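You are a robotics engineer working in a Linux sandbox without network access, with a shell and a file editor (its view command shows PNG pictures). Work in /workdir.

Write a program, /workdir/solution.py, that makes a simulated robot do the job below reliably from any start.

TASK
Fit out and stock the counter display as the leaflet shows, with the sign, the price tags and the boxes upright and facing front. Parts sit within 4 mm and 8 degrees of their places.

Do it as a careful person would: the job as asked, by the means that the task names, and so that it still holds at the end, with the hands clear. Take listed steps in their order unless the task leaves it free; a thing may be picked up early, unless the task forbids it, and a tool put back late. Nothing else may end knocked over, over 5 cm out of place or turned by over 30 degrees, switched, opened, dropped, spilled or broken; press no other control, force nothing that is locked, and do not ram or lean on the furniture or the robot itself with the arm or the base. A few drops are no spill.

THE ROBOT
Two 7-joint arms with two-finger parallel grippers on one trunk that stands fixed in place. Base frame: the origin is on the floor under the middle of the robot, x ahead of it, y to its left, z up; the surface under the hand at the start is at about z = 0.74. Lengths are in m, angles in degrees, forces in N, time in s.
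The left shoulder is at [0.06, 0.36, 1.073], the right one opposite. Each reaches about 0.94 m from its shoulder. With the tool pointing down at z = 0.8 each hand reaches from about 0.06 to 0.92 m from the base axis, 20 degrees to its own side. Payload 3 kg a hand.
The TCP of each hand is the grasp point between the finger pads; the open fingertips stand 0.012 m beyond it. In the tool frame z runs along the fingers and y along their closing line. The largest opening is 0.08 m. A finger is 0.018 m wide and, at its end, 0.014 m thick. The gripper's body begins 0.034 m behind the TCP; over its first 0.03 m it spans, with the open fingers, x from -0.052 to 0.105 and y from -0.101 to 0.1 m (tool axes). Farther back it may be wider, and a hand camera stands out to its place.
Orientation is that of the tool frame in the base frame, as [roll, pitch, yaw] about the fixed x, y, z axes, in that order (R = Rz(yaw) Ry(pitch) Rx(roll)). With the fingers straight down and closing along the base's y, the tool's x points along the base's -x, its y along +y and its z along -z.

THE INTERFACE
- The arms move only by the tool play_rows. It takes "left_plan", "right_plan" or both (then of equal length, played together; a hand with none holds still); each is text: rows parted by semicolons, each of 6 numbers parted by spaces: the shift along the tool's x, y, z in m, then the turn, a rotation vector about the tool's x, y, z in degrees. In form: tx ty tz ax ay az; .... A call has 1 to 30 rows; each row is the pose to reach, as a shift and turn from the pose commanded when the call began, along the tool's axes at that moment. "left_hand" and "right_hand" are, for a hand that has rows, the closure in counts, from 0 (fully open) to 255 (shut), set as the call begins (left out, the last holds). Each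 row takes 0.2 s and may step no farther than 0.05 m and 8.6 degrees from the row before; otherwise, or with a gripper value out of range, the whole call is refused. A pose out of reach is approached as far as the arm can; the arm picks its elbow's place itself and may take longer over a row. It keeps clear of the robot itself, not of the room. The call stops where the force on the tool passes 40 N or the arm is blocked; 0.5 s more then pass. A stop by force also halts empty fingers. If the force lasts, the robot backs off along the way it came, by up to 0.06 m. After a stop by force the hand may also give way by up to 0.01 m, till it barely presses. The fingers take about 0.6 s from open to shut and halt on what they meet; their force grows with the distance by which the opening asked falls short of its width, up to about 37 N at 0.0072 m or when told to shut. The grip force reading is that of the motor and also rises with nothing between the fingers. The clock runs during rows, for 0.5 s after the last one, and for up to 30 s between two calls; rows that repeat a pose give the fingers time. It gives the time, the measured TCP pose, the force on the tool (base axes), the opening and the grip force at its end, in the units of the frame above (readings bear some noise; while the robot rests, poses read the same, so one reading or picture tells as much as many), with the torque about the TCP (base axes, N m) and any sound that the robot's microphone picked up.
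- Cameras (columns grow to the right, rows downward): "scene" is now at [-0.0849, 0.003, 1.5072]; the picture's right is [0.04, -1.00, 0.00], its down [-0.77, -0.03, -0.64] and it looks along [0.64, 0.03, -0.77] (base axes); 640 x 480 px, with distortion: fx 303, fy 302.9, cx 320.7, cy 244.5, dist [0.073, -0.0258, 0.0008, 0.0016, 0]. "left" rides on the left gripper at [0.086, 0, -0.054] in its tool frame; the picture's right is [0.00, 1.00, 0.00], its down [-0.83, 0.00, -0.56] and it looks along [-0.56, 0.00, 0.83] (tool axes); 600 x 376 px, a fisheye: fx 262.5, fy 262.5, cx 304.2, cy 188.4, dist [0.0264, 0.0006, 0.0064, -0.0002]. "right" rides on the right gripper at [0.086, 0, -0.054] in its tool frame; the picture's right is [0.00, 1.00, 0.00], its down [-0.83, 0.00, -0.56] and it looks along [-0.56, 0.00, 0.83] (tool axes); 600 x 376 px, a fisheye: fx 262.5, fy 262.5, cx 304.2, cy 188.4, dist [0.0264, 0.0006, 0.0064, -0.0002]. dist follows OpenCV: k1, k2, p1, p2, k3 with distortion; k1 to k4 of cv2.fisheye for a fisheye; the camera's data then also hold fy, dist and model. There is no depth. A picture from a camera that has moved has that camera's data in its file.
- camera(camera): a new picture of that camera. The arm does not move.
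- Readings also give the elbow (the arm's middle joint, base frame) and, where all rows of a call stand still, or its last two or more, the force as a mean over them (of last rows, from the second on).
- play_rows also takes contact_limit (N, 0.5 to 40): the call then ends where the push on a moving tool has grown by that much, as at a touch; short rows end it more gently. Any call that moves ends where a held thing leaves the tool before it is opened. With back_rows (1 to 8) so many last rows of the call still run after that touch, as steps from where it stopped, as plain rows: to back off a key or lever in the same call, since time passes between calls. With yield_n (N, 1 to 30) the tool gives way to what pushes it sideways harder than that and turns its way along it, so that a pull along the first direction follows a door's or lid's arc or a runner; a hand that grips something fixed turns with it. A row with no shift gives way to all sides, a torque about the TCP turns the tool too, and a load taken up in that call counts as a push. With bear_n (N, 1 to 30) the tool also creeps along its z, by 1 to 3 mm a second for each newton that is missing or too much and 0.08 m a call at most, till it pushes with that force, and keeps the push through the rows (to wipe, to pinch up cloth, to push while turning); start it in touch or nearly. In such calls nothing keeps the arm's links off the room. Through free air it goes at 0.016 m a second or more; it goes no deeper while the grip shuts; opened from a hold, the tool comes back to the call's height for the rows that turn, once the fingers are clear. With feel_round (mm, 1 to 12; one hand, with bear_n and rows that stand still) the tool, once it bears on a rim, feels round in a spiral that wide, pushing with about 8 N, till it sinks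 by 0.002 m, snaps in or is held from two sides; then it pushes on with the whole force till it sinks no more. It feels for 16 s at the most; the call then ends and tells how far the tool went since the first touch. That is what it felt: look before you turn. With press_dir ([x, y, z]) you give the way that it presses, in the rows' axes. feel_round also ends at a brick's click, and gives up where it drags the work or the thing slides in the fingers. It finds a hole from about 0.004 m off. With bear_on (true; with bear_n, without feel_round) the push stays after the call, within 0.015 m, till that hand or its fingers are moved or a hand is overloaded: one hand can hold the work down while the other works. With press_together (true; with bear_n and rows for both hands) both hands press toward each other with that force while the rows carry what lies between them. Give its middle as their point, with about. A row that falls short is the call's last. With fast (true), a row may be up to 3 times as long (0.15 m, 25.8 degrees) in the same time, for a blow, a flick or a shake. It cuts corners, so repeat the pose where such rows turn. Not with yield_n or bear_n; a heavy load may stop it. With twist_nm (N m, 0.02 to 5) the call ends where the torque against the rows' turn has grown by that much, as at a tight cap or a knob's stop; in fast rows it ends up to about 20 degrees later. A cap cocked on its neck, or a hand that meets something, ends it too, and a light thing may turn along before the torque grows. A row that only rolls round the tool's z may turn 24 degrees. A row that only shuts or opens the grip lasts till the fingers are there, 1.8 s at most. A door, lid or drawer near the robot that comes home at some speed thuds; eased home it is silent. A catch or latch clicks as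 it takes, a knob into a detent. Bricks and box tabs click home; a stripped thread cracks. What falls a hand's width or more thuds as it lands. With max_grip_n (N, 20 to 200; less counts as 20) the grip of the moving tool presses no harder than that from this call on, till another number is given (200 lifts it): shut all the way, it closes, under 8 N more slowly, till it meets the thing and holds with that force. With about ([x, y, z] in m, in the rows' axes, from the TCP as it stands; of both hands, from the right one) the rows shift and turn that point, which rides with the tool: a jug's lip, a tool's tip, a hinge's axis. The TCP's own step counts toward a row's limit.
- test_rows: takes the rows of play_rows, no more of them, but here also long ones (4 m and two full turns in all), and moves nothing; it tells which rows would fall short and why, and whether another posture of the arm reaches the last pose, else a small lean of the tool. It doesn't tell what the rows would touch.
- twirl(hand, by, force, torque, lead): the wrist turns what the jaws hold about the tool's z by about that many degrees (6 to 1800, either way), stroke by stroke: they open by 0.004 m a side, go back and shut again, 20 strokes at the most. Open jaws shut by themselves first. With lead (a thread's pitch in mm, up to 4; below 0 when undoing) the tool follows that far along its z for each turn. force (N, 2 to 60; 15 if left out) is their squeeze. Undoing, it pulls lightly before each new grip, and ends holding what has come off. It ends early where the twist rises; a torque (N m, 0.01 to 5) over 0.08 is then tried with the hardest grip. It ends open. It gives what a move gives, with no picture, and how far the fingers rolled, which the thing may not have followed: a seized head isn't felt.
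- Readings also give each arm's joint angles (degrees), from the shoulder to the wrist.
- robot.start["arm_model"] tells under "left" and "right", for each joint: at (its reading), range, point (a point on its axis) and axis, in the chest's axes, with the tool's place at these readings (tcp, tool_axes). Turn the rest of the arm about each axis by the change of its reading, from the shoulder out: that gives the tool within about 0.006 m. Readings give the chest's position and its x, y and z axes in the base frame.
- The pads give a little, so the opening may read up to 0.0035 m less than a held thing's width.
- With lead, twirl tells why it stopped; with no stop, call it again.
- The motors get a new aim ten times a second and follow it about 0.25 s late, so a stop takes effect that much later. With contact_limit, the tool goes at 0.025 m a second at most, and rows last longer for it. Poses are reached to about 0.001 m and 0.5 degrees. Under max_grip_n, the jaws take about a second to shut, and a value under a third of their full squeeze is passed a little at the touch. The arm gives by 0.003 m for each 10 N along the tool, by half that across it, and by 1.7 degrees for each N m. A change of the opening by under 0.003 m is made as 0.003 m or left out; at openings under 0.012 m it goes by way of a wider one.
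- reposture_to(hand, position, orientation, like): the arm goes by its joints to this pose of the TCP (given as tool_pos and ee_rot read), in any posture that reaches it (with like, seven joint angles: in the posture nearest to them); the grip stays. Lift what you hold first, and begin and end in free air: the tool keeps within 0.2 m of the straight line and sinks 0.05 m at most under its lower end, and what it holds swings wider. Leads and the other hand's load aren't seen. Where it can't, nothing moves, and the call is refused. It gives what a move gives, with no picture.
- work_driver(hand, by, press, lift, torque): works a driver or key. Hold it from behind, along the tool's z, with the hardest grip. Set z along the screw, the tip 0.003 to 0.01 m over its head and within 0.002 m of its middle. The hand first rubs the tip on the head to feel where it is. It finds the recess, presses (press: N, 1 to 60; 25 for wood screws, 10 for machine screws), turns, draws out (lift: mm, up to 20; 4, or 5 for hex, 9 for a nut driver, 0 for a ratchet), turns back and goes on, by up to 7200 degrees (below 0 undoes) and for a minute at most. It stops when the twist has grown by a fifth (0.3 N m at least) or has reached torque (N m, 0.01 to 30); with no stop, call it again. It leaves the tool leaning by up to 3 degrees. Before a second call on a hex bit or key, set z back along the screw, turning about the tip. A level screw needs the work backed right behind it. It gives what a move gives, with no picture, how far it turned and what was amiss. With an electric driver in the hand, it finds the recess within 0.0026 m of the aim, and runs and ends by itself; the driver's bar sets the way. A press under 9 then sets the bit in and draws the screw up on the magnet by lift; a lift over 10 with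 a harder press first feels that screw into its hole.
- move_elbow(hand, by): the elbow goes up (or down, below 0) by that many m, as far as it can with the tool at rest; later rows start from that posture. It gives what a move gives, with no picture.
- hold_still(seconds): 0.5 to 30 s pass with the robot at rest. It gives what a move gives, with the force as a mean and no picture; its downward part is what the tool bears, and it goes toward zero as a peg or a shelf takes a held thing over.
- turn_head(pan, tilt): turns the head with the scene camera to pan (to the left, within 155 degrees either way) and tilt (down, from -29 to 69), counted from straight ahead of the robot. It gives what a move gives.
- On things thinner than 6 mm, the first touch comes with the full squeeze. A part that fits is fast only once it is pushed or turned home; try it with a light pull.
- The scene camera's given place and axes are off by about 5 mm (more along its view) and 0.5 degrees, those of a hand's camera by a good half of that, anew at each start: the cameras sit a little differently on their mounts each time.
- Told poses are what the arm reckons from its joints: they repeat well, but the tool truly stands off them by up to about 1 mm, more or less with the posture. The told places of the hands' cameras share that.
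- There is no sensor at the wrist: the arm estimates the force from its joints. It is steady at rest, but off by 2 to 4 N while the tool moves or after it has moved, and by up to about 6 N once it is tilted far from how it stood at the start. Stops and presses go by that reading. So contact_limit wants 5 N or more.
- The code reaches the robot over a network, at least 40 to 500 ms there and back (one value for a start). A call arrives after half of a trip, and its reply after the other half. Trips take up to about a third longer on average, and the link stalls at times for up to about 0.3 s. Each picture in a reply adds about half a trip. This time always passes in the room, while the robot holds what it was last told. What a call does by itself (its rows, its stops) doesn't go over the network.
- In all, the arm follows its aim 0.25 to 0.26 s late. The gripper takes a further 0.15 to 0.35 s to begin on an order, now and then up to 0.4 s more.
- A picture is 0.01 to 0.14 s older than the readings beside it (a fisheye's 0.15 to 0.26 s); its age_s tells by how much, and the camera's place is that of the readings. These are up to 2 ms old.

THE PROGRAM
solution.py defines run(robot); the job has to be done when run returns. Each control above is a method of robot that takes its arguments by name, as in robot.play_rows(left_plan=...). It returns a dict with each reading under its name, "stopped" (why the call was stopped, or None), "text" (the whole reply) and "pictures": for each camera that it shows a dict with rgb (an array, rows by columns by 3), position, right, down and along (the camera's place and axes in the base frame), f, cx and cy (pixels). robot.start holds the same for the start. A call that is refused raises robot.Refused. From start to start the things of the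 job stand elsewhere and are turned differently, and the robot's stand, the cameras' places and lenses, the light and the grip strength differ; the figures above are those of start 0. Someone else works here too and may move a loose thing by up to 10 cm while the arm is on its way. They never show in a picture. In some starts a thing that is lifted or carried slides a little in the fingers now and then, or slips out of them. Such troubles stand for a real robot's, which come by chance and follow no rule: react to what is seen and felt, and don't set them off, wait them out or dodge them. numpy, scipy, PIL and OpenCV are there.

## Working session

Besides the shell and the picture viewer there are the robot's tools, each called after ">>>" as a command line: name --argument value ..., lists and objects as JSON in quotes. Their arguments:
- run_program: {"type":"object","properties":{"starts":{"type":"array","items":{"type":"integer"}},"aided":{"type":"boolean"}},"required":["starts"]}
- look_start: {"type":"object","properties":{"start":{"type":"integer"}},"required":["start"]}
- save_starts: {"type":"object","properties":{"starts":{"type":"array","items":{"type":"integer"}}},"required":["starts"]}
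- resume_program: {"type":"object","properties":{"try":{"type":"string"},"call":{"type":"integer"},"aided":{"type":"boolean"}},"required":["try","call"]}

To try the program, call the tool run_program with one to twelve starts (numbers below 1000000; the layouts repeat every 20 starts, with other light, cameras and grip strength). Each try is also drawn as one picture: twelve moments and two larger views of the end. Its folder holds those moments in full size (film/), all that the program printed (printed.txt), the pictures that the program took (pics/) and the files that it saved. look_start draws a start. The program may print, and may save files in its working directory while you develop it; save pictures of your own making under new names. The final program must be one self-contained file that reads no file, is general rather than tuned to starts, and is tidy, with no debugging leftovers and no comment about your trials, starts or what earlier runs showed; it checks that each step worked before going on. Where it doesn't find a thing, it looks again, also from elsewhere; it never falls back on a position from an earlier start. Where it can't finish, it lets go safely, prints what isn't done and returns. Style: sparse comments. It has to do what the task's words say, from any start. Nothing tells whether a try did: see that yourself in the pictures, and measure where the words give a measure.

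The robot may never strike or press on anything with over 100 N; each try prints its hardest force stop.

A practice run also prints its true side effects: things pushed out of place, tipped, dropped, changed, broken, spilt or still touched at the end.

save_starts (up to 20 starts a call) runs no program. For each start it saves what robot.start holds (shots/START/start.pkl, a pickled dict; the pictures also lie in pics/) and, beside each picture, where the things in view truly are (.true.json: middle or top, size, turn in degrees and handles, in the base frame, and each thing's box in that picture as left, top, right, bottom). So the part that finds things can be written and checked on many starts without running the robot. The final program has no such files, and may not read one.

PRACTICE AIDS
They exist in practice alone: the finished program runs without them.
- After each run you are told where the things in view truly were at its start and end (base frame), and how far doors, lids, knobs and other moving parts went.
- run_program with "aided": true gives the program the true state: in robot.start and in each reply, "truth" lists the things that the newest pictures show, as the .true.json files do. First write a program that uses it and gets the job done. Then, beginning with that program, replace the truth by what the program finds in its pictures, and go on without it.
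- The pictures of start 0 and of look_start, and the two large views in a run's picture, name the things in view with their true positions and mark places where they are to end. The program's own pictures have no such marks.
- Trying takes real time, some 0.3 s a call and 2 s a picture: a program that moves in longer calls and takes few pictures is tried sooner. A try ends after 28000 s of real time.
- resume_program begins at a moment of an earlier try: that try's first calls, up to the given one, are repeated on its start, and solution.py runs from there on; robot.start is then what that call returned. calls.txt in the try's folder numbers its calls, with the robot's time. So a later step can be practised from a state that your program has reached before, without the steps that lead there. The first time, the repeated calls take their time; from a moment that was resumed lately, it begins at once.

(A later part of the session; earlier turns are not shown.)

```bash
cd /workdir && ls && wc -l src/* && cat build.sh && cat src/p6_job.py
```

```text
build.sh
data
dev
pics
runs
shots
solution.py
src
src_v12
src_v15
src_v16
src_v17
src_v18
src_v18b
src_v19
src_v20
src_v21
src_v22
src_v23
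start0
tmp
  235 src/p1_model.py
  528 src/p2_vision.py
  265 src/p3_plan.py
  153 src/p4_body.py
  258 src/p5_room.py
  451 src/p6_job.py
 1890 total
#!/bin/sh
# build.sh dev|final
cd /workdir
if [ "$1" = final ]; then cat src/p*.py | grep -v '#DEV' > solution.py; else cat src/p*.py dev/hooks.py > solution.py; fi
python3 -m py_compile solution.py && rm -rf __pycache__; wc -l solution.py


# ---------------------------------------------------------------- the job

# Where a hand holds a thing up, and where the other hand then looks at it from the side.
SHOW = {hand: shift(0.42, s * 0.13, 1.16) @ DOWN for hand, s in zip(HANDS, (1, -1))}
PEER = {hand: shift(0.42, s * 0.06, 1.17) @ turn('z', -s * 90) @ turn('y', -40) @ DOWN for hand, s in zip(HANDS, (1, -1))}
# By how many mm a thing that sits well in its slot or cradle may seem to be off.
PLAY = {'plate': np.array([1.5, 1.5, 0]), 'roll': np.array([0, 1.5, 0.5]), 'box': np.zeros(3)}
DITHERS = [shift(y=y * MM) for y in (0, 1.5, -1.5, 3, -3)]


class DisplayMoved(Setback):
    pass


class Stuck(Exception):
    """The job can't go on."""


def withdrawn(tool, distance):
    """The tool moved up along its finger pads."""
    return shift(*distance * unit(np.array([0, 0, 1]) - tool[2, 1] * tool[:3, 1])) @ tool


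class Carry:
    """One thing, from the fingers' closing on it till they let go."""

    def __init__(self, room, grasp):
        self.room, self.body, self.grasp = room, room.body, grasp
        self.hand, self.thing, self.kind = grasp.hand, grasp.thing, grasp.thing.kind
        self.clear, self.dithers = lift_height(self.kind) + 8 * MM, cycle(DITHERS)
        self.display = room.display
        self.body.grip(self.hand, 0)
        self.body.arms[self.hand].squeeze = max(self.body.reading[self.hand + '_grasp_force'], 15)
        self.grip = inv(self.thing.pose) @ self.body.tool(self.hand)
        self.across = abs(grasp.pick[:3, 1]).argmax()
        self.grip[self.across, 3] = grasp.pick[self.across, 3]
        self.first_grip, self.first_view = self.grip, self.body.look(self.hand)
        dev('gripped', room, self.first_view, self.thing, self.grip)  #DEV

    @property
    def held(self):
        return self.body.opening(self.hand) > 0.8 * self.kind.half[1]

    @property
    def pose(self):
        return self.body.tool(self.hand) @ inv(self.grip)

    def check(self):
        if not self.held:
            raise Setback('the fingers are empty')

    def headroom(self, tool):
        """How high over this pose the thing is clear even if it has slid down, as far as the arm reaches."""
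        heights = self.clear + np.array([45, 30, 15]) * MM
        return next((h for h in heights if self.body.reaches(self.hand, raised(tool, h))), self.clear)

    def rise(self):
        tool = self.body.tool(self.hand)
        self.body.line(self.hand, raised(tool, self.headroom(tool)))
        self.check()

    def bring(self, tool):
        """Carries the thing through free air, leaving room for it to slide."""
        load = Solid(inv(self.grip) @ shift(z=-12 * MM), np.array(self.kind.half) + [0, 0, 12 * MM])
        if self.kind.form == 'roll':
            load = load._replace(pose=inv(self.body.tool(self.hand)) @ raised(level(self.pose), -12 * MM))
        self.body.travel(self.hand, tool, self.room.obstacles(self.thing), load)
        self.check()

    def watch(self):
        """Takes a picture and notes how the thing now sits in the fingers."""
        view = self.body.look(self.hand)
        self.check()
        if self.across == 0:
            fit = fit_thing([view], Thing(self.kind, self.pose), [], spread(0.5, 2, 2, 3, 0.5, 0.5), (9, 6, 4, 3, 2))
            dev('shown', self.room, view, Thing(self.kind, self.pose), fit)  #DEV
            if fit.support > 0.7:
                self.grip = inv(fit.pose) @ view.tool
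        elif self.kind.form == 'plate':
            self.grip = fit_held_plate(view, self.kind, self.grip, spread(4, 1, 0.7, 0.3, 0.7, 0.3))
        else:
            move, match = slide(self.first_view, view, self.kind, self.first_grip)
            dev('slide', self.room, move, match)  #DEV
            if match > 0.6 and differ(np.eye(4), move, 1.5, 1.5):
                self.grip = self.first_grip @ inv(move)
        dev('watch', self.room, view, self.thing, self.grip)  #DEV
        return view

    def show(self):
        """Holds the thing up for the other hand's camera, to see how it sits in the fingers."""
        body, looker = self.body, other(self.hand)
        self.bring(SHOW[self.hand])
        hand = placed(body.tool(self.hand), hand_solids(body.opening(self.hand)))
        body.travel(looker, PEER[looker], self.room.obstacles(self.thing) + hand)
        starts = [shift(x * MM, 0, z * MM) @ turn('y', pitch) for x, z, pitch in product((0, -9, 9), (0, -9, -18, -27), (0, -9, 9))]
        view = body.look(looker)
        fit = refit([view], Thing(self.kind, self.pose), hand, spread(6, 0.3, 6, 0, 6, 0), starts[1:])
        dev('shown', self.room, view, Thing(self.kind, self.pose), fit)  #DEV
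        if fit.support > 0.5:
            self.grip = inv(fit.pose) @ body.tool(self.hand)
            self.first_grip, self.first_view = self.grip, body.look(self.hand)
        self.room.park(looker)

    def sight(self, target):
        """The target as a new picture shows it, if it lies on the display."""
        room = self.room
        if not room.on_display(target):
            return target
        view = self.watch()
        ends = apply(target, np.outer((-1, 1), [self.kind.half[0], 0, 0]) - [0, 0, self.kind.half[2]])
        blockers = [t.solid for t in room.things if t is not self.thing]
        blockers.append(Solid(self.pose, np.array(self.kind.half) + 2 * MM))
        fit = fit_display(view, room.display, blockers, ends[(ends @ view.tool[:3, 0]).argmax()])
        dev('sight', room, fit)  #DEV
        if fit.support < 0.3:
            if room.steady:
                return target
            raise DisplayMoved('the display is not where it was')
        room.display = room.display @ nudge(offset(room.display, fit.pose) * [0.1, 0.1, 0, 0, 0, 0.1])
        return blend(target, fit.pose @ inv(self.display) @ target, 1 if self.kind.form == 'plate' else 0.6)

    def hover(self, target, height):
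        self.body.settle(self.hand, raised(target @ self.grip, height))

    def lower(self, target, height, limit=7):
        """Creeps down till the thing is so high over target; tells how far short a touch stopped it."""
        stride = 2.5 * MM if self.kind.form == 'plate' else 4 * MM
        short = self.body.feel(self.hand, raised(target @ self.grip, height), limit, stride)
        dev('down', self.room, self.hand, self.thing, short)  #DEV
        self.check()
        return short

    def hook(self, aim, rim):
        """Dips one corner of a plate into the slot, slides it to the slot's end and levels it; tells whether it dipped."""
        dip = tipped(self.kind, 1, 3.5 * MM / self.kind.half[0] / DEG)
        self.lower(aim @ shift(-3.5 * MM) @ dip, rim + 4 * MM, 10)
        if self.lower(aim @ shift(-3.5 * MM) @ dip, rim - 5 * MM, 10) > 3 * MM:
            return False
        self.lower(aim @ shift(2 * MM) @ dip, rim - 5 * MM, 10)
        self.lower(aim @ shift(2 * MM), rim - 6 * MM, 10)
        return True

    def insert(self, aim, target):
        """Lowers a plate into its slot, corner first if need be; tells how far short it ended."""
        rim = self.clear - 20 * MM
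        if self.lower(aim, rim + 6 * MM) > 3 * MM:
            return self.clear
        for straight in [False] if self.kind == SIGN else [True, False, False, False]:
            aim, short = self.sight(target) @ (np.eye(4) if straight else next(self.dithers)), rim
            self.hover(aim, rim + 6 * MM)
            if straight or self.hook(aim, rim):
                short = self.lower(aim, -2 * MM, 10)
                if short > 4.5 * MM:
                    short = self.lower(aim, -2 * MM, 18)
            if not rim - 3 * MM < short < rim + 4.5 * MM:
                break
            self.body.line(self.hand, raised(self.body.tool(self.hand), 8 * MM))
        return short

    def deliver(self, target):
        """Takes the thing from where it is to target; if it won't go down there, looks at the grip and tries again."""
        if not self.held or abs(self.body.opening(self.hand) - 2 * self.kind.half[self.across]) > 8 * MM:
            raise Setback('the fingers missed it')
        for attempt in range(3):
            self.rise()
            if attempt and self.across:
                self.show()
            elif self.kind.form != 'plate' or self.across == 0:
                self.watch()
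            height = self.headroom(target @ self.grip)
            self.bring(raised(target @ self.grip, height))
            aim = self.sight(target)
            self.hover(aim, height)
            short = self.insert(aim, target) if self.kind.form == 'plate' else self.lower(aim, -0.5 * MM)
            if short < (12 if attempt else 6) * MM:
                return
        raise Setback('it does not go into its place')

    def let_go(self, opening):
        self.body.grip(self.hand, opening)
        dev('open', self.room, self.hand, self.thing)  #DEV
        self.body.line(self.hand, withdrawn(self.body.tool(self.hand), 35 * MM), stride=0.008)

    def put_back(self):
        """Returns the thing to where it came from, or else sets it down where it is."""
        if differ(self.pose, self.thing.pose, 2, 10):
            try:
                self.deliver(self.thing.pose)
            except Setback:
                self.body.feel(self.hand, raised(self.body.tool(self.hand), footing(self.kind) - self.pose[2, 3]), 12)
        self.let_go(self.grasp.wide)


class Job:
    def __init__(self, robot):
        self.steps, self.done, self.errors, self.emptied = leaflet_steps(), {}, {}, []
        self.failed, self.way, self.outlooks = [], None, {}
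        self.body = Body(robot)
        self.room = Room(self.body, [place.kind for place in self.steps])

    def spare(self, kind):
        return [t for t in self.room.things if t.kind == kind and t not in self.done.values()]

    def stock(self, kind):
        """The things to choose from; a stray one on the display comes first, then one that lies askew."""
        things = self.spare(kind)
        strays = [t for t in things if self.room.on_display(t.pose)]
        strays += [t for t in things if t.overturned or t.pose[2, 2] < np.cos(10 * DEG)]
        return strays[:1] or things

    def stopovers(self, thing):
        """Free spots for changing hands or grips: a front cradle, an emptied slot, or a tray to stand a box on end."""
        kind, poses = thing.kind, []
        if thing.overturned:
            for spot, yaw, end in product([t for t in self.emptied if t.kind == BOX], range(0, 360, 90), (90, -90)):
                poses.append(raised(spot.pose, BOX.half[0] - BOX.half[2]) @ turn('z', yaw) @ turn('y', end))
        elif self.room.on_display(thing.pose):
            return []
        elif kind.form == 'plate':
            poses = [t.pose for t in self.emptied if t.kind.half == kind.half]
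        else:
            poses = [self.room.display @ seat_pose(kind, x, LOWER[0] - 31, LOWER[1]) for x in (-BAY, BAY)]
        return [pose for pose in poses if not any(overlap(Thing(kind, pose), t) for t in self.room.things if t is not thing)]

    def plan(self, place):
        """A grasp and the move's goal: the place, or a stopover from which the place is easier to serve."""
        room, arms, kind = self.room, self.body.arms, place.kind
        if not self.spare(kind) and not room.search(kind):
            raise Stuck(f'the {kind.name} was not found')
        things, goal = self.stock(kind), room.display @ place.pose
        grasp = None if things[0].overturned else choose_grasp(arms, things, goal, room.obstacles, self.failed)
        cost, via = grasp.cost if grasp else RULED_OUT, goal
        for pose in self.stopovers(things[0]):
            first = cost > 13 and choose_grasp(arms, things, pose, room.obstacles, self.failed)
            there = Thing(kind, pose @ turn('x', things[0].overturned))
            second = first and choose_grasp(arms, [there], goal, lambda _: room.obstacles(first.thing))
            if second and max(first.cost, second.cost) + 3 < cost:
                grasp, cost, via = first, max(first.cost, second.cost) + 3, pose
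        if not grasp or (kind.form == 'roll' and cost > 13 and not differ(goal, things[0].pose, 8, 180)):
            raise Setback('no hand can take it there')
        return grasp, via

    def approach(self, place):
        """Brings the open fingers just over a thing for this place, once it is seen to be there."""
        room, body, grasp, doubted = self.room, self.body, None, False
        for _ in range(6):
            if not grasp:
                grasp, goal = self.plan(place)
                dev('grasp', room, place, grasp, goal)  #DEV
            hand, thing, self.way = grasp.hand, grasp.thing, (grasp.hand, grasp.side)
            planned, overturned = thing.pose, thing.overturned
            there = thing.on_end or room.confirm(thing, [hand], twist(planned @ grasp.pick))
            if not there or differ(planned, thing.pose, 6, 4) or thing.overturned != overturned:
                grasp, doubted = None, False
                continue
            above = withdrawn(thing.pose @ grasp.pick, thing.kind.half[2] - grasp.pick[2, 3] + 30 * MM)
            body.grip(hand, grasp.wide)
            room.go(hand, above)
            body.settle(hand, above)
            fit = fit_thing([body.look(hand)], thing, room.blockers(thing), spread(1.5, 2, 0.3, 0, 0, 1), (10, 7, 4, 3, 2))
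            dev('near', room, None, thing, fit)  #DEV
            if thing.kind.form == 'roll' and fit.ends > 0.85:
                miss = offset(thing.pose, fit.pose)[0]
                thing.pose = thing.pose @ shift(miss - np.clip(miss, -1 * MM, 1 * MM))
            if doubted or (fit.support > 0.42 and fit.ends > 0.3 and not differ(thing.pose, fit.pose, 4, 3)):
                return grasp, goal
            doubted = True
        raise Setback('it is not where it was seen')

    def move(self, place):
        """Carries a thing to this place, or to a stopover on the way."""
        room, body = self.room, self.body
        grasp, goal = self.approach(place)
        hand, thing = grasp.hand, grasp.thing
        above, tool = body.tool(hand), thing.pose @ grasp.pick
        if body.feel(hand, tool, 7, 4 * MM) > 3 * MM:
            body.line(hand, above)
            raise Setback('the fingers met something')
        body.settle(hand, tool)
        if not room.on_display(thing.pose) and not differ(thing.pose, level(thing.pose), 1, 2):
            self.emptied.append(Thing(thing.kind, thing.pose))
        self.outlooks[place.name] = [hand], twist(goal @ grasp.grip)
        carry, target = Carry(room, grasp), grasp.release @ grasp.grip @ inv(grasp.pick)
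        try:
            carry.deliver(target)
        except Setback as setback:
            dev('note', room, 'CARRY', str(setback))  #DEV
            body.call('hold_still', seconds=1)
            if carry.held:
                carry.put_back()
            else:
                lost = carry.pose
                carry.let_go(grasp.slack)
                if norm((lost - goal)[:2, 3]) < 0.04:
                    thing.pose = goal
                else:
                    room.recover(thing, lost)
            raise
        thing.pose, thing.overturned = goal @ turn('x', thing.overturned), 0
        carry.let_go(grasp.slack)

    def drag(self, thing, move, aside=0):
        """Presses on a thing with the fingertips and makes this move with them; tells whether that could be done."""
        room, body = self.room, self.body
        spots = [(0.03 * abs(x), level(thing.pose) @ shift(x * MM, aside, thing.kind.half[2])) for x in range(-45, 46, 9)]
        press = choose_touch(body.arms, spots, SPAN, room.obstacles(thing))
        if not press:
            return False
        hand, tool = press
        body.grip(hand, SPAN)
        room.go(hand, raised(tool, 25 * MM))
        body.settle(hand, raised(tool, 25 * MM))
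        down = body.feel(hand, raised(tool, -4 * MM), 6) < 14 * MM
        if down:
            goal = move @ body.tool(hand)
            body.play(hand, [body.tool(hand)], bear_n=8)
            for _ in range(2):
                goal[2, 3] = body.tool(hand)[2, 3]
                body.play(hand, paced([body.tool(hand), goal], 2 * MM, 1.5 * DEG), bear_n=8)
        body.line(hand, raised(body.tool(hand), 30 * MM))
        return down

    def make_room(self, kind):
        """Rolls or drags a loose thing away from a neighbour that leaves the fingers no room; tells whether it did."""
        room, core = self.room, [Solid(np.eye(4), np.array(kind.half) * [0.8, 1, 1])]
        loose = [t for t in self.spare(kind) if kind.form != 'plate' and not room.on_display(t.pose) and not t.on_end]
        row, options = [t.pose[:3, 3] for t in loose + self.emptied if t.kind == kind], []
        for thing, step in product(loose, (-12 * MM, 12 * MM)):
            poses = np.array([thing.pose, level(thing.pose) @ shift(y=step)])
            gap, new_gap = clearance(poses, core, [t.solid for t in room.things if t is not thing])
            if gap < 20 * MM and new_gap > gap + 6 * MM:
                options.append((norm(poses[1, :3, 3] - np.mean(row, 0)), thing, step, poses[1]))
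        if not options:
            return False
        _, thing, step, goal = min(options, key=lambda option: option[0])
        rolls = kind.form == 'roll'  # then it goes half as far as the fingertips
        dev('note', room, 'MAKEROOM', step / MM, vs_truth(kind, thing.pose))  #DEV
        if not self.drag(thing, shift(*goal[:3, 1] * step * (1 + rolls)), -step / 2 * rolls):
            return False
        thing.pose = goal
        return room.confirm(thing, HANDS, 0)

    def straighten(self, box, place):
        """Drags a box to its place; tells whether that could be done."""
        foot = shift(z=-BOX.half[2])
        here, there = level(box.pose @ foot), level(self.room.display @ place.pose @ foot)
        way = offset(here, there) * [1, 1, 0, 1, 1, 1]
        if 'top' in place.name:  # lengthwise it would take the box under it along
            way[0] = 0
        dev('note', self.room, 'STRAIGHTEN', fmt(way / UN))  #DEV
        if not differ(np.eye(4), nudge(way), 1.6, 2) or not self.drag(box, here @ nudge(way) @ inv(here)):
            return False
        box.pose = here @ nudge(0.8 * way) @ inv(foot)
        box.pose[2, 3] = there[2, 3] + BOX.half[2]
        return True

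    def push_in(self, roll, place):
        """Pushes a roll that lies too far out along its cradle; tells whether that could be tried."""
        room, body = self.room, self.body
        outward = room.display @ place.pose @ turn('z', 180 * (place.pose[0, 3] < 0))
        excess = apply(inv(outward), roll.pose[:3, 3])[0]
        spot = outward @ shift(roll.kind.half[0] + 14 * MM, 0, 11.5 * MM)
        push = 'top' not in place.name and excess > 2 * MM and choose_touch(body.arms, [(0, spot)], 0, room.obstacles(roll))
        if not push:
            return False
        hand, tool = push
        start = shift(*outward[:3, 0] * (excess + 5 * MM)) @ tool
        dev('note', room, 'PUSH', hand, excess / MM)  #DEV
        body.grip(hand, 0)
        room.go(hand, raised(start, 25 * MM))
        body.settle(hand, raised(start, 25 * MM))
        if body.feel(hand, start, 7) < 2 * MM:
            body.feel(hand, tool, 10, 1.5 * MM)
            body.line(hand, start)
            roll.pose = shift(*outward[:3, 0] * -excess) @ roll.pose
        body.line(hand, raised(start, 30 * MM))
        return True

    def inspect(self, place):
        """Takes a close look at this place; tells what thing is in it and by about how many mm it is off."""
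        seat, kind = self.room.display @ place.pose, place.kind
        for thing in self.spare(kind):
            if overlap(thing, Thing(kind, seat)):
                if not self.room.confirm(thing, *self.outlooks.get(place.name, (HANDS, 0))):
                    raise Setback('it is not where it was put')
                thing.pose = max((thing.pose @ turn('z', flip) for flip in flips(kind)), key=lambda T: T[:3, 0] @ seat[:3, 0])
                error = offset(seat, thing.pose)
                dev('note', self.room, 'off', fmt(error / UN), vs_truth(kind, seat))  #DEV
                play = PLAY[kind.form] * MM
                error[:3] -= error[:3].clip(-play, play)
                return thing, max(norm(error[:3]) / MM, 0.6 * norm(error[3:]) / DEG, abs(thing.overturned))
        return None, np.inf

    def sort_out(self, kind, setback):
        """Finds out how things stand after a setback, and parts things that lie too close together."""
        if isinstance(setback, DisplayMoved):
            self.room.find_display()
        self.room.review(self.stock(kind))
        with suppress(Setback):
            for _ in range(3):
                if not self.make_room(kind):
                    break

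    def fulfil(self, place):
        """Sees to it that the place is well filled, asking a little less of later attempts."""
        self.done.pop(place.name, None)
        self.failed, touches = [], [3.0, 2.7, 2.4] * (place.kind.form != 'plate')
        touch_up = self.straighten if place.kind == BOX else self.push_in
        for tolerance in (3.2, 3.2, 3.2, 3.2, 4, 4, 4, 4, 4, 8):
            try:
                thing, error = self.inspect(place)
                if touches and touches[-1] < error < 18 and touch_up(thing, place):
                    touches.pop()
                elif error > tolerance:
                    self.move(place)
                else:
                    self.done[place.name], self.errors[place.name] = thing, error
                    return
            except Setback as setback:
                print(f'{place.name}: {setback}')
                dev('note', self.room, 'SETBACK', str(setback))  #DEV
                self.failed.append(self.way)
                self.sort_out(place.kind, setback)
        raise Stuck(f'gave up on the {place.name}')

    def work(self):
        """Follows the leaflet. What may have been nudged is checked again before it is covered, or at the end."""
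        self.room.survey()
        places = {place.name: place for place in self.steps}
        for place in self.steps:
            self.fulfil(place)
            if place.name == 'box, front':
                self.fulfil(places['box, back'])
        for place in self.steps[:-1]:
            if 'top' in place.name:
                self.fulfil(place)


def run(robot):
    job = Job(robot)
    try:
        job.work()
    except (Setback, Stuck) as reason:
        print('Stopping:', reason)
    for hand in HANDS:
        with suppress(Setback):
            job.room.park(hand)
    left = [place.name for place in job.steps if place.name not in job.done or job.errors[place.name] > 4]
    print('Not done: ' + '; '.join(left) if left else 'The display is fitted out and stocked.')
```

```bash
cd /workdir && cat src/p4_body.py src/p5_room.py
```

```text
# ---------------------------------------------------------------- moving and looking

class Setback(Exception):
    """A step went wrong; another attempt may still succeed."""


def twist(T):
    """The tool's turn about the vertical, in degrees from DOWN."""
    M = T @ DOWN
    return np.arctan2(M[1, 0] - M[0, 1], M[0, 0] + M[1, 1]) / DEG


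def paced(path, stride, swing=7 * DEG):
    """Poses along a path, a stride or a swing apart at most, easing in and out."""
    steps = [offset(A, B) for A, B in zip(path, path[1:])]
    effort = np.cumsum([0] + [max(norm(d[:3]) / stride, norm(d[3:]) / swing) + 1e-9 for d in steps])
    if effort[-1] > 3 and stride > 0.01:
        shares = np.r_[0.3, 0.7, np.ones(int(np.ceil(effort[-1])) - 2), 0.7, 0.3]
    else:
        shares = np.ones(int(np.ceil(effort[-1])))
    marks = np.interp(np.cumsum(shares) / shares.sum() * effort[-1], effort, np.arange(len(path)))
    return [path[k] @ nudge(steps[k] * (m - k)) for m, k in zip(marks, np.minimum(marks.astype(int), len(steps) - 1))]


class Body:
    """The robot's controls in terms of poses."""

    def __init__(self, robot):
        self.robot, self.reading = robot, robot.start
        self.arms = {hand: Arm(robot.start, hand) for hand in HANDS}
        self.mounts = {hand: np.eye(4) for hand in HANDS}
        self.biases = {hand: np.zeros(3) for hand in HANDS}
        self.whites = {}
        self.lenses = {hand: View(robot.start['pictures'][hand], hand=hand, opening=OPEN) for hand in HANDS}

    def call(self, control, **arguments):
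        try:
            self.reading = {**self.reading, **getattr(self.robot, control)(**arguments)}
        except self.robot.Refused as refusal:
            raise Setback(f'{control} was refused ({refusal})')
        return self.reading

    def tool(self, hand):
        """The tool's pose, in agreement with the told place of its camera."""
        R = Rotation.from_euler('xyz', self.reading[hand + '_ee_rot'], degrees=True).as_matrix()
        return frame(self.reading[hand + '_tool_pos'] + self.biases[hand], R)

    def opening(self, hand):
        return self.reading[hand + '_opening']

    def look(self, camera):
        picture = self.call('camera', camera=camera)['pictures'][camera]
        if camera == 'scene':
            return View(picture)
        view = View(picture, self.mounts[camera], self.whites.get(camera), camera, self.opening(camera))
        self.biases[camera] += 0.4 * (view.tool - self.tool(camera))[:3, 3].clip(-1.5 * MM, 1.5 * MM)
        return view

    def play(self, hand, poses, opening=None, rest=2, **options):
        """Goes through the poses and rests; tells why the move was stopped, or None."""
        poses = list(poses) + [poses[-1]] * rest
        if opening is not None:
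            options[hand + '_hand'] = int(round(255 * np.clip(1 - opening / OPEN, 0, 1)))
        for chunk in np.array_split(poses, int(np.ceil(len(poses) / 22))):
            rows = [offset(self.tool(hand), T) / [1, 1, 1, DEG, DEG, DEG] for T in chunk]
            options[hand + '_plan'] = '; '.join(' '.join(f'{x:.5f}' for x in row) for row in rows)
            if self.call('play_rows', **options)['stopped']:
                return self.reading['stopped']
            if differ(self.tool(hand), chunk[-1], 15, 5):
                return f'the {hand} arm fell short'
        return None

    def follow(self, hand, path, stride):
        stopped = self.play(hand, paced(path, stride))
        if stopped:
            raise Setback(stopped)

    def line(self, hand, *poses, stride=0.01):
        self.follow(hand, [self.tool(hand), *poses], stride)

    def settle(self, hand, pose):
        for _ in range(3):
            if not differ(self.tool(hand), pose, 0.35, 0.2):
                break
            self.line(hand, pose)

    def feel(self, hand, pose, limit, stride=2.5 * MM):
        """Creeps toward pose until a touch; tells how far short it stopped."""
        self.play(hand, paced([self.tool(hand), pose], stride), rest=1, contact_limit=limit)
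        return norm(self.tool(hand)[:3, 3] - pose[:3, 3])

    def grip(self, hand, opening):
        self.play(hand, [self.tool(hand)], opening, rest=5)

    def reaches(self, hand, pose):
        return self.arms[hand].strain(pose[None])[0] < RULED_OUT

    def route(self, hand, goal, obstacles, load):
        """A path to goal by way of the joints, no higher than the obstacles ask."""
        arm, start, best = self.arms[hand], self.tool(hand), None
        for height in (0, 0.9, 0.95, 1.0, 1.05, 1.1, 1.15, 1.2):
            ups = [raised(T, max(height - T[2, 3], 0)) for T in (start, goal)]
            stops = arm.solve(np.array([start, blend(start, ups[0], 0.5), *ups, blend(goal, ups[1], 0.5), goal]))[0]
            q = np.concatenate([np.linspace(a, b, int(abs(b - a).max() / (2 * DEG)) + 2) for a, b in zip(stops, stops[1:])])
            path = arm.forward(q)[0]
            gap = clearance(path, hand_solids(self.opening(hand)), obstacles)
            if load:
                gap = np.minimum(gap, clearance(path @ load.pose, [load._replace(pose=np.eye(4))], obstacles))
            gone = np.cumsum(np.r_[0, norm(np.diff(path[:, :3, 3], axis=0), axis=1)])
            wanted = np.minimum(np.minimum(gap[0] + 0.15 * gone, gap[-1] + 0.15 * (gone[-1] - gone)), 0.025)
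            lack = (wanted - gap).max()
            if best is None or lack < best[0] - 1 * MM:
                best = lack, [start, *path[1:-1], goal], gap.min() - min(gap[0], gap[-1], 0)
            if lack < 2 * MM:
                break
        if best[2] < -1 * MM:
            raise Setback('there is no free way')
        return best[1]

    def travel(self, hand, goal, obstacles, load=None):
        """Moves through free air, holding load (a solid in the tool's frame) if there is one."""
        self.follow(hand, self.route(hand, goal, obstacles, load), 0.042)

    def untwist(self, hand):
        """Brings a drifted elbow back up; call it in free air."""
        if abs(self.reading[hand + '_joint angles'][2]) > 25:
            like = self.arms[hand].solve(self.tool(hand)[None])[0][0] / DEG
            with suppress(Setback):
                self.call('reposture_to', hand=hand, position=list(self.reading[hand + '_tool_pos']),
                          orientation=list(self.reading[hand + '_ee_rot']), like=like.tolist())
                self.call('hold_still', seconds=1)  # the arm still sways, and pictures lag behind

    def vantages(self, hand, centre, points, distance, yaw, asides, obstacles, shun):
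        """Tool poses from which the camera sees the points, preferably not from the eye shun, as (cost, pose)."""
        poses, costs = [], []
        for dyaw, lean, slant, aside, far in product([0, 180] + both([25, 50, 90, 135]), (0, 15, -15, -30),
                                                     (23, 35), asides, (1, 1.3)):
            T = turn('z', yaw + dyaw) @ turn('y', lean) @ DOWN
            ray = unit(np.array([-np.sin(slant * DEG), aside, np.cos(slant * DEG)]))
            poses.append(shift(*centre) @ T @ shift(*(-far * distance * ray - CAMERA[:3, 3])))
            costs.append(abs(dyaw) / 60 + abs(lean) / 20 + (slant - 23) / 20 + 3 * (far - 1) + 0.5 * asides.index(aside))
        poses = np.array(poses)
        costs = costs + self.arms[hand].strain(poses) + tightness(clearance(poses, hand_solids(OPEN), obstacles), 50, 20)
        if shun is not None:
            costs += 6 * ramp(norm((poses @ CAMERA)[:, :3, 3] - shun, axis=1), 0.12, 0.04)
        lens, found = self.lenses[hand], []
        for k in np.argsort(costs)[:40]:
            if costs[k] < min([RULED_OUT] + [cost for cost, _ in found]):
                lens.pose = poses[k] @ CAMERA
                found.append((costs[k] + 10 * (1 - lens.shows(points, obstacles).mean()), poses[k]))
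        return found


# ---------------------------------------------------------------- what is where

PARK = {'left': shift(0.32, 0.62, 1.15) @ DOWN, 'right': shift(0.32, -0.62, 1.15) @ DOWN}
FURNITURE = [block(0, 2000, -1500, 1500, 700, 748), block(1040, 2000, -1500, 1500, 700, 2000)]
RASTER = grid((400, 680), (0, 250, -250, 500, -500), [TABLE / MM + 30])
GROUPS = ((RED,), (GREEN,), (SILVER,), (BOX,), (SIGN, DIVIDER, *TAGS.values()))


def rim_points(thing):
    a, b, c = np.array(thing.kind.half) / MM
    return apply(thing.pose, grid(np.linspace(-a, a, 5), both([b + 1]), [12 if thing.kind.form == 'roll' else c + 1]))


def overlap(a, b):
    return clearance(a.pose[None], [Solid(np.eye(4), np.array(a.kind.half) * [0.9, 0.6, 0.6])], [b.solid])[0] < 0


class Room:
    """What is known of the things on the table, and the ways to find out more."""

    def __init__(self, body, kit):
        self.body, self.kit = body, kit
        self.display, self.fixtures, self.rack, self.things = None, list(FURNITURE), [], []
        self.dropped = {}
        self.steady = False  # whether the display has been doubted and found in its place

    def obstacles(self, but=None):
        display = [] if self.display is None else placed(self.display, DISPLAY)
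        rack = self.rack if but and but.toppled else []
        return self.fixtures + display + rack + [t.solid for t in self.things if t is not but]

    def blockers(self, thing):
        return self.obstacles(thing) + (holder(thing) if thing.kind.form == 'plate' and not thing.toppled else [])

    def missing(self, kind):
        return self.kit.count(kind) - sum(t.kind == kind for t in self.things)

    def on_display(self, pose):
        return (abs(apply(inv(self.display), pose[:3, 3]))[:2] < BASE[0].half[:2]).all()

    def park(self, hand):
        if differ(self.body.tool(hand), PARK[hand], 20, 10):
            self.body.travel(hand, PARK[hand], self.obstacles())
            self.body.untwist(hand)

    def go(self, hand, pose):
        self.park(other(hand))
        self.body.travel(hand, pose, self.obstacles())

    def overviews(self):
        """Pictures of the table from the head, with the hands out of the way."""
        for pan in (0, 25, -25):
            for hand in HANDS:
                self.park(hand)
            self.body.call('turn_head', pan=pan, tilt=50)
            yield self.body.look('scene')

    def look_at(self, centre, points, distance, hands=HANDS, yaw=0, asides=(0,), shun=None):
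        body = self.body
        choices = [(cost + 2 * norm(centre - body.arms[hand].points[0]), hand, pose) for hand in hands
                   for cost, pose in body.vantages(hand, centre, points, distance, yaw, asides, self.obstacles(), shun)]
        if not choices:
            raise Setback('there is no place to look from')
        _, hand, pose = min(choices, key=lambda c: c[0])
        self.go(hand, pose)
        body.untwist(hand)
        if body.opening(hand) < OPEN - 4 * MM:
            body.grip(hand, OPEN)
        return body.look(hand)

    def look_closely(self, thing, hands, yaw, shun=None):
        """A picture of one thing from above and, unless it is a roll, a little from its front."""
        front = np.sign((turn('z', yaw) @ DOWN)[:3, 1] @ thing.pose[:3, 1]) or 1
        asides = {'plate': (0.4, -0.4), 'box': (0.5, -0.5), 'roll': (0, 0.3, -0.3)}[thing.kind.form]
        top = raised(thing.pose, thing.kind.half[2] * 0.7)[:3, 3]
        distance = 0.155 + 0.7 * thing.kind.half[0]
        return self.look_at(top, rim_points(thing), distance, hands, yaw, [a * front for a in asides], shun)

    def survey(self):
        scene = next(self.overviews())
        for _, pose in spot_leaflet(scene)[:1]:
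            self.fixtures += placed(pose, [LEAFLET._replace(half=LEAFLET.half + 0.015)])
        for kind in (SIGN, DIVIDER, BOX, SILVER, RED, GREEN):
            self.things += self.glimpse(scene, kind)[:self.missing(kind)]
        self.find_display(scene)
        for kinds in GROUPS:
            rough = [t for t in self.things if t.kind in kinds]
            if rough:
                centre = np.median([t.pose[:3, 3] for t in rough], 0) - np.array([0.03, 0, 0.02]) * (SIGN in kinds)
                points = np.concatenate([rim_points(t) for t in rough])
                view = self.look_at(centre, np.r_[[centre], points[norm(points - centre, axis=1) < 0.3]], 0.33)
                self.things = [t for t in self.things if t not in rough]
                for kind in kinds:
                    self.detect(view, kind, centre, 0.28)
        dev('survey', self)  #DEV
        for kinds in GROUPS[::-1]:
            clues = [t.pose[:3, 3] for t in self.things if t.kind in kinds]
            for kind in kinds:
                while self.missing(kind) and self.search(kind, clues and [np.mean(clues, 0)]):
                    pass
        self.rack = [s for t in self.things if t.kind.form == 'plate' for s in holder(t)]

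    def find_display(self, *scenes):
        """Measures the display, and with it the hand cameras; what stands on it moves along with it."""
        known = [] if self.display is None else [self.display]
        riders = [(t, inv(pose) @ t.pose) for pose in known for t in self.things if self.on_display(t.pose)]
        points = grid((-220, -110, 0, 110, 220), (-150, 0, 150), [120])

        def assume(pose):
            self.display = pose
            for thing, seat in riders:
                thing.pose = pose @ seat

        spotted = (pose for scene in chain(scenes, self.overviews()) for _, pose in spot_display(scene)[:2])
        for rough in chain(known, spotted):
            assume(rough)
            views = [self.look_at(apply(rough, (0, 0, 0.05)), apply(rough, points), 0.31, [hand], side * yaw)
                     for hand, side in zip(HANDS, (1, -1)) for yaw in (20, -45, -110)]
            if not any(rough is pose for pose in known):
                for _, pose in spot_display(views[1], rough)[:1]:
                    assume(pose)
            fit, mounts = calibrate(views, self.display, [t.solid for t in self.things])
            dev('calibrated', self, fit)  #DEV
            self.steady = fit.support > 0.35 and any(not differ(pose, fit.pose, 3, 1) for pose in known)
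            if fit.support > 0.5:
                assume(fit.pose)
                self.body.mounts = mounts
                self.body.whites = {h: np.median([v.white for v in views if v.hand == h], 0) for h in HANDS}
            if fit.support > 0.5 or self.steady:
                return
        raise Setback('the display was not found')

    def glimpse(self, scene, kind):
        """Rough places of things of this kind that aren't known yet."""
        found = [Thing(kind, pose) for _, pose in spot(scene, kind, (0.55, 0, footing(kind)), 0.8, 4 * MM)]
        return [t for t in found if not any(known.kind == kind and overlap(t, known) for known in self.things)]

    def detect(self, view, kind, centre, extent):
        """Adds the missing things of this kind that the picture shows; tells whether there were any."""
        found, before = [], len(self.things)
        for score, pose in spot(view, kind, (*centre[:2], footing(kind)), extent, 2 * MM):
            thing = Thing(kind, pose)
            fit = fit_thing([view], thing, self.blockers(thing), spread(10, 10, 0.3, 0, 0, 5))
            in_sight = view.shows(rim_points(thing), self.obstacles()).mean() > 0.45
            if in_sight and fit.support > max(0.55, 0.22 / score) and fit.count > 15:
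                away = fit.pose[0, 1 if kind.form == 'plate' else 0] > 0
                found.append((score * fit.support, Thing(kind, fit.pose @ turn('z', 0 if away else 180))))
        for _, thing in sorted(found, key=lambda f: -f[0]):
            if self.missing(kind) and not any(overlap(thing, known) for known in self.things):
                self.things.append(thing)
        return len(self.things) > before

    def scan(self, kind, centre, yaw):
        with suppress(Setback):
            view = self.look_at(centre, centre + grid((-100, 0, 100), (-100, 0, 100), [40]), 0.3, yaw=yaw)
            dev('note', self, 'scan', kind.name, str(centre.round(2)))  #DEV
            return self.detect(view, kind, centre, 0.28)
        return False

    def hunt(self, kind, origin):
        """Looks from three sides for a plate that fell from origin, however it lies; tells whether it turned up."""
        ceiling = TABLE + (0.13 if self.on_display(origin) else 0.03)
        centre, first = np.r_[origin[:2, 3], (TABLE + ceiling) / 2], RANDOM.uniform(-20, 20)
        points = centre + grid((-60, 0, 60), (-60, 0, 60), [20])
        views = [self.look_at(centre, points, 0.24, yaw=first + yaw) for yaw in (0, 100, -100)]
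        things = [Thing(kind, pose) for pose in spot_fallen(views, kind, origin, ceiling)]
        starts = shift(z=-8 * MM), shift(z=-18 * MM)
        fits = [refit(views, thing, self.blockers(thing), spread(5, 5, 5, 8, 5, 5), starts) for thing in things]
        fit = max(enumerate(fits), key=lambda f: f[1].support + 0.3 * f[1].ends - 0.01 * f[0])[1]
        thing = Thing(kind, fit.pose)
        dev('hunt', self, views[0], thing, fit)  #DEV
        if not thing.toppled and any(self.detect(view, kind, centre, 0.1) for view in views):
            return True
        if kind in TAGS.values() and thing.toppled:
            upside_down = any(faces_backward(view, thing, self.blockers(thing)) for view in views)
        else:
            upside_down = thing.pose[2, 2] < 0
        thing.pose = thing.pose @ turn('x', 180 * upside_down)
        known = any(t.kind == kind and overlap(t, thing) for t in self.things)
        if fit.support > 0.7 and fit.ends > 0.55 and fit.count > 60 and not known:
            self.things.append(thing)
        return thing in self.things

    def search(self, kind, clues=()):
        """Looks from one place after another for a missing thing; tells whether it turned up."""
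        with suppress(Setback):
            if kind in self.dropped and self.hunt(kind, self.dropped[kind]):
                return True
        glimpses = (t.pose[:3, 3] for scene in self.overviews() for t in self.glimpse(scene, kind)[:2])
        spots = chain(product(clues, (60, -60, 0)), ((centre, 0) for centre in chain(glimpses, RASTER)))
        return any(self.scan(kind, centre, yaw) for centre, yaw in spots)

    def recover(self, thing, last_seen):
        self.things.remove(thing)
        if thing.kind.form == 'plate':
            self.dropped[thing.kind] = last_seen
        self.search(thing.kind, [np.r_[last_seen[:2, 3], footing(thing.kind)]])

    def review(self, things):
        """Looks again at what lies loose round these things, as it may have been moved."""
        near = [t for t in self.things if any(not differ(t.pose, thing.pose, 200, 180) for thing in things)]
        for thing in near:
            if thing in self.things and not thing.on_end and (thing in things or not self.on_display(thing.pose)):
                with suppress(Setback):
                    self.confirm(thing, HANDS, 0)

    def orient(self, box, views, yaw):
        """Finds out by its stripe which way a box lies, looking from other sides if need be."""
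        ways, blockers = list(product((0, 90, -90, 180), (0, 180))), self.blockers(box)
        poses = [box.pose @ turn('z', flip) @ turn('x', roll) for roll, flip in ways]
        while True:
            scores = [sum(stripe_seen(view, pose, blockers) for view in views) for pose in poses]
            best = np.argmax(scores)
            if scores[best] > 0 or len(views) > 3:
                break
            views.append(self.look_at(box.pose[:3, 3], apply(poses[best], STRIPE), 0.23, HANDS, yaw, (0.5, -0.5), views[-1].eye))
        dev('note', self, 'ORIENT', str(ways[best]), fmt(scores, 0)) if best or len(views) > 2 else 0  #DEV
        box.overturned, flip = ways[best]
        box.pose = box.pose @ turn('z', flip)

    def remeasure(self, thing, views):
        """Fits a thing that may have been pushed aside, or may rest on something with one end or one edge."""
        kind, blockers = thing.kind, self.blockers(thing)
        flat = Thing(kind, raised(level(thing.pose), kind.half[2] - abs(thing.pose[2, :3]) @ kind.half))
        skews = [shift(x * MM) for x in (-6, 6)] + [shift(y=y * MM) @ turn('z', a) for y in (-8, 8) for a in (-4, 0, 4)]
        fit = refit(views, thing if thing.toppled else flat, blockers, spread(6, 6, 0.5, 0, 0.3, 4), skews)
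        if fit.support >= 0.8:
            return fit
        tips = [tipped(kind, end, degrees) for end in (-1, 1) for degrees in (4, 8, 13, 19)]
        if kind == BOX:
            tips += [shift(x * MM, y * MM, 7 * MM) @ turn('x', roll)
                     for x, y, roll in product((-8, 0, 8), (-7, 0, 7), (-27, -12, 12, 27, 45))]
        raked = refit(views, flat, blockers, spread(6, 6, 3, 6 if kind == BOX else 2 * (kind.form == 'plate'), 3, 4), tips)
        return raked if raked.support > fit.support + 0.12 and raked.pose[2, 3] > flat.pose[2, 3] - 1.5 * MM else fit

    def confirm(self, thing, hands, yaw):
        """Corrects a thing's pose by a close look, or by two where one leaves doubt; tells whether it is there."""
        views, blockers = [self.look_closely(thing, hands, yaw)], self.blockers(thing)
        least = 0.42 if thing.kind.form == 'roll' else 0.55
        fit = fit_thing(views, thing, blockers, spread(4, 4, 0.5, 0, 0.5, 3))
        dev('measure', self, views[0], thing, fit)  #DEV
        if fit.support < least + 0.15 or fit.ends < 0.5 or differ(thing.pose, fit.pose, 2.8, 3):
            views.append(self.look_closely(thing, HANDS, yaw, views[0].eye))
            fit = self.remeasure(thing, views)
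            dev('again', self, views[1], thing, fit)  #DEV
        singly = (fit_thing([view], Thing(thing.kind, fit.pose), blockers, spread(1, 1, 0.3, 0, 0, 0), (3, 2, 2)) for view in views)
        if not any(f.support > least and f.ends > 0.45 for f in chain([fit], singly)):
            self.recover(thing, thing.pose)
            return False
        thing.pose = fit.pose
        if thing.kind == BOX:
            self.orient(thing, views, yaw)
        elif 180 not in flips(thing.kind) and any(faces_backward(view, thing, blockers) for view in views):
            dev('note', self, 'BACKWARD')  #DEV
            thing.pose = thing.pose @ turn('x' if thing.toppled else 'z', 180)
        return True
```

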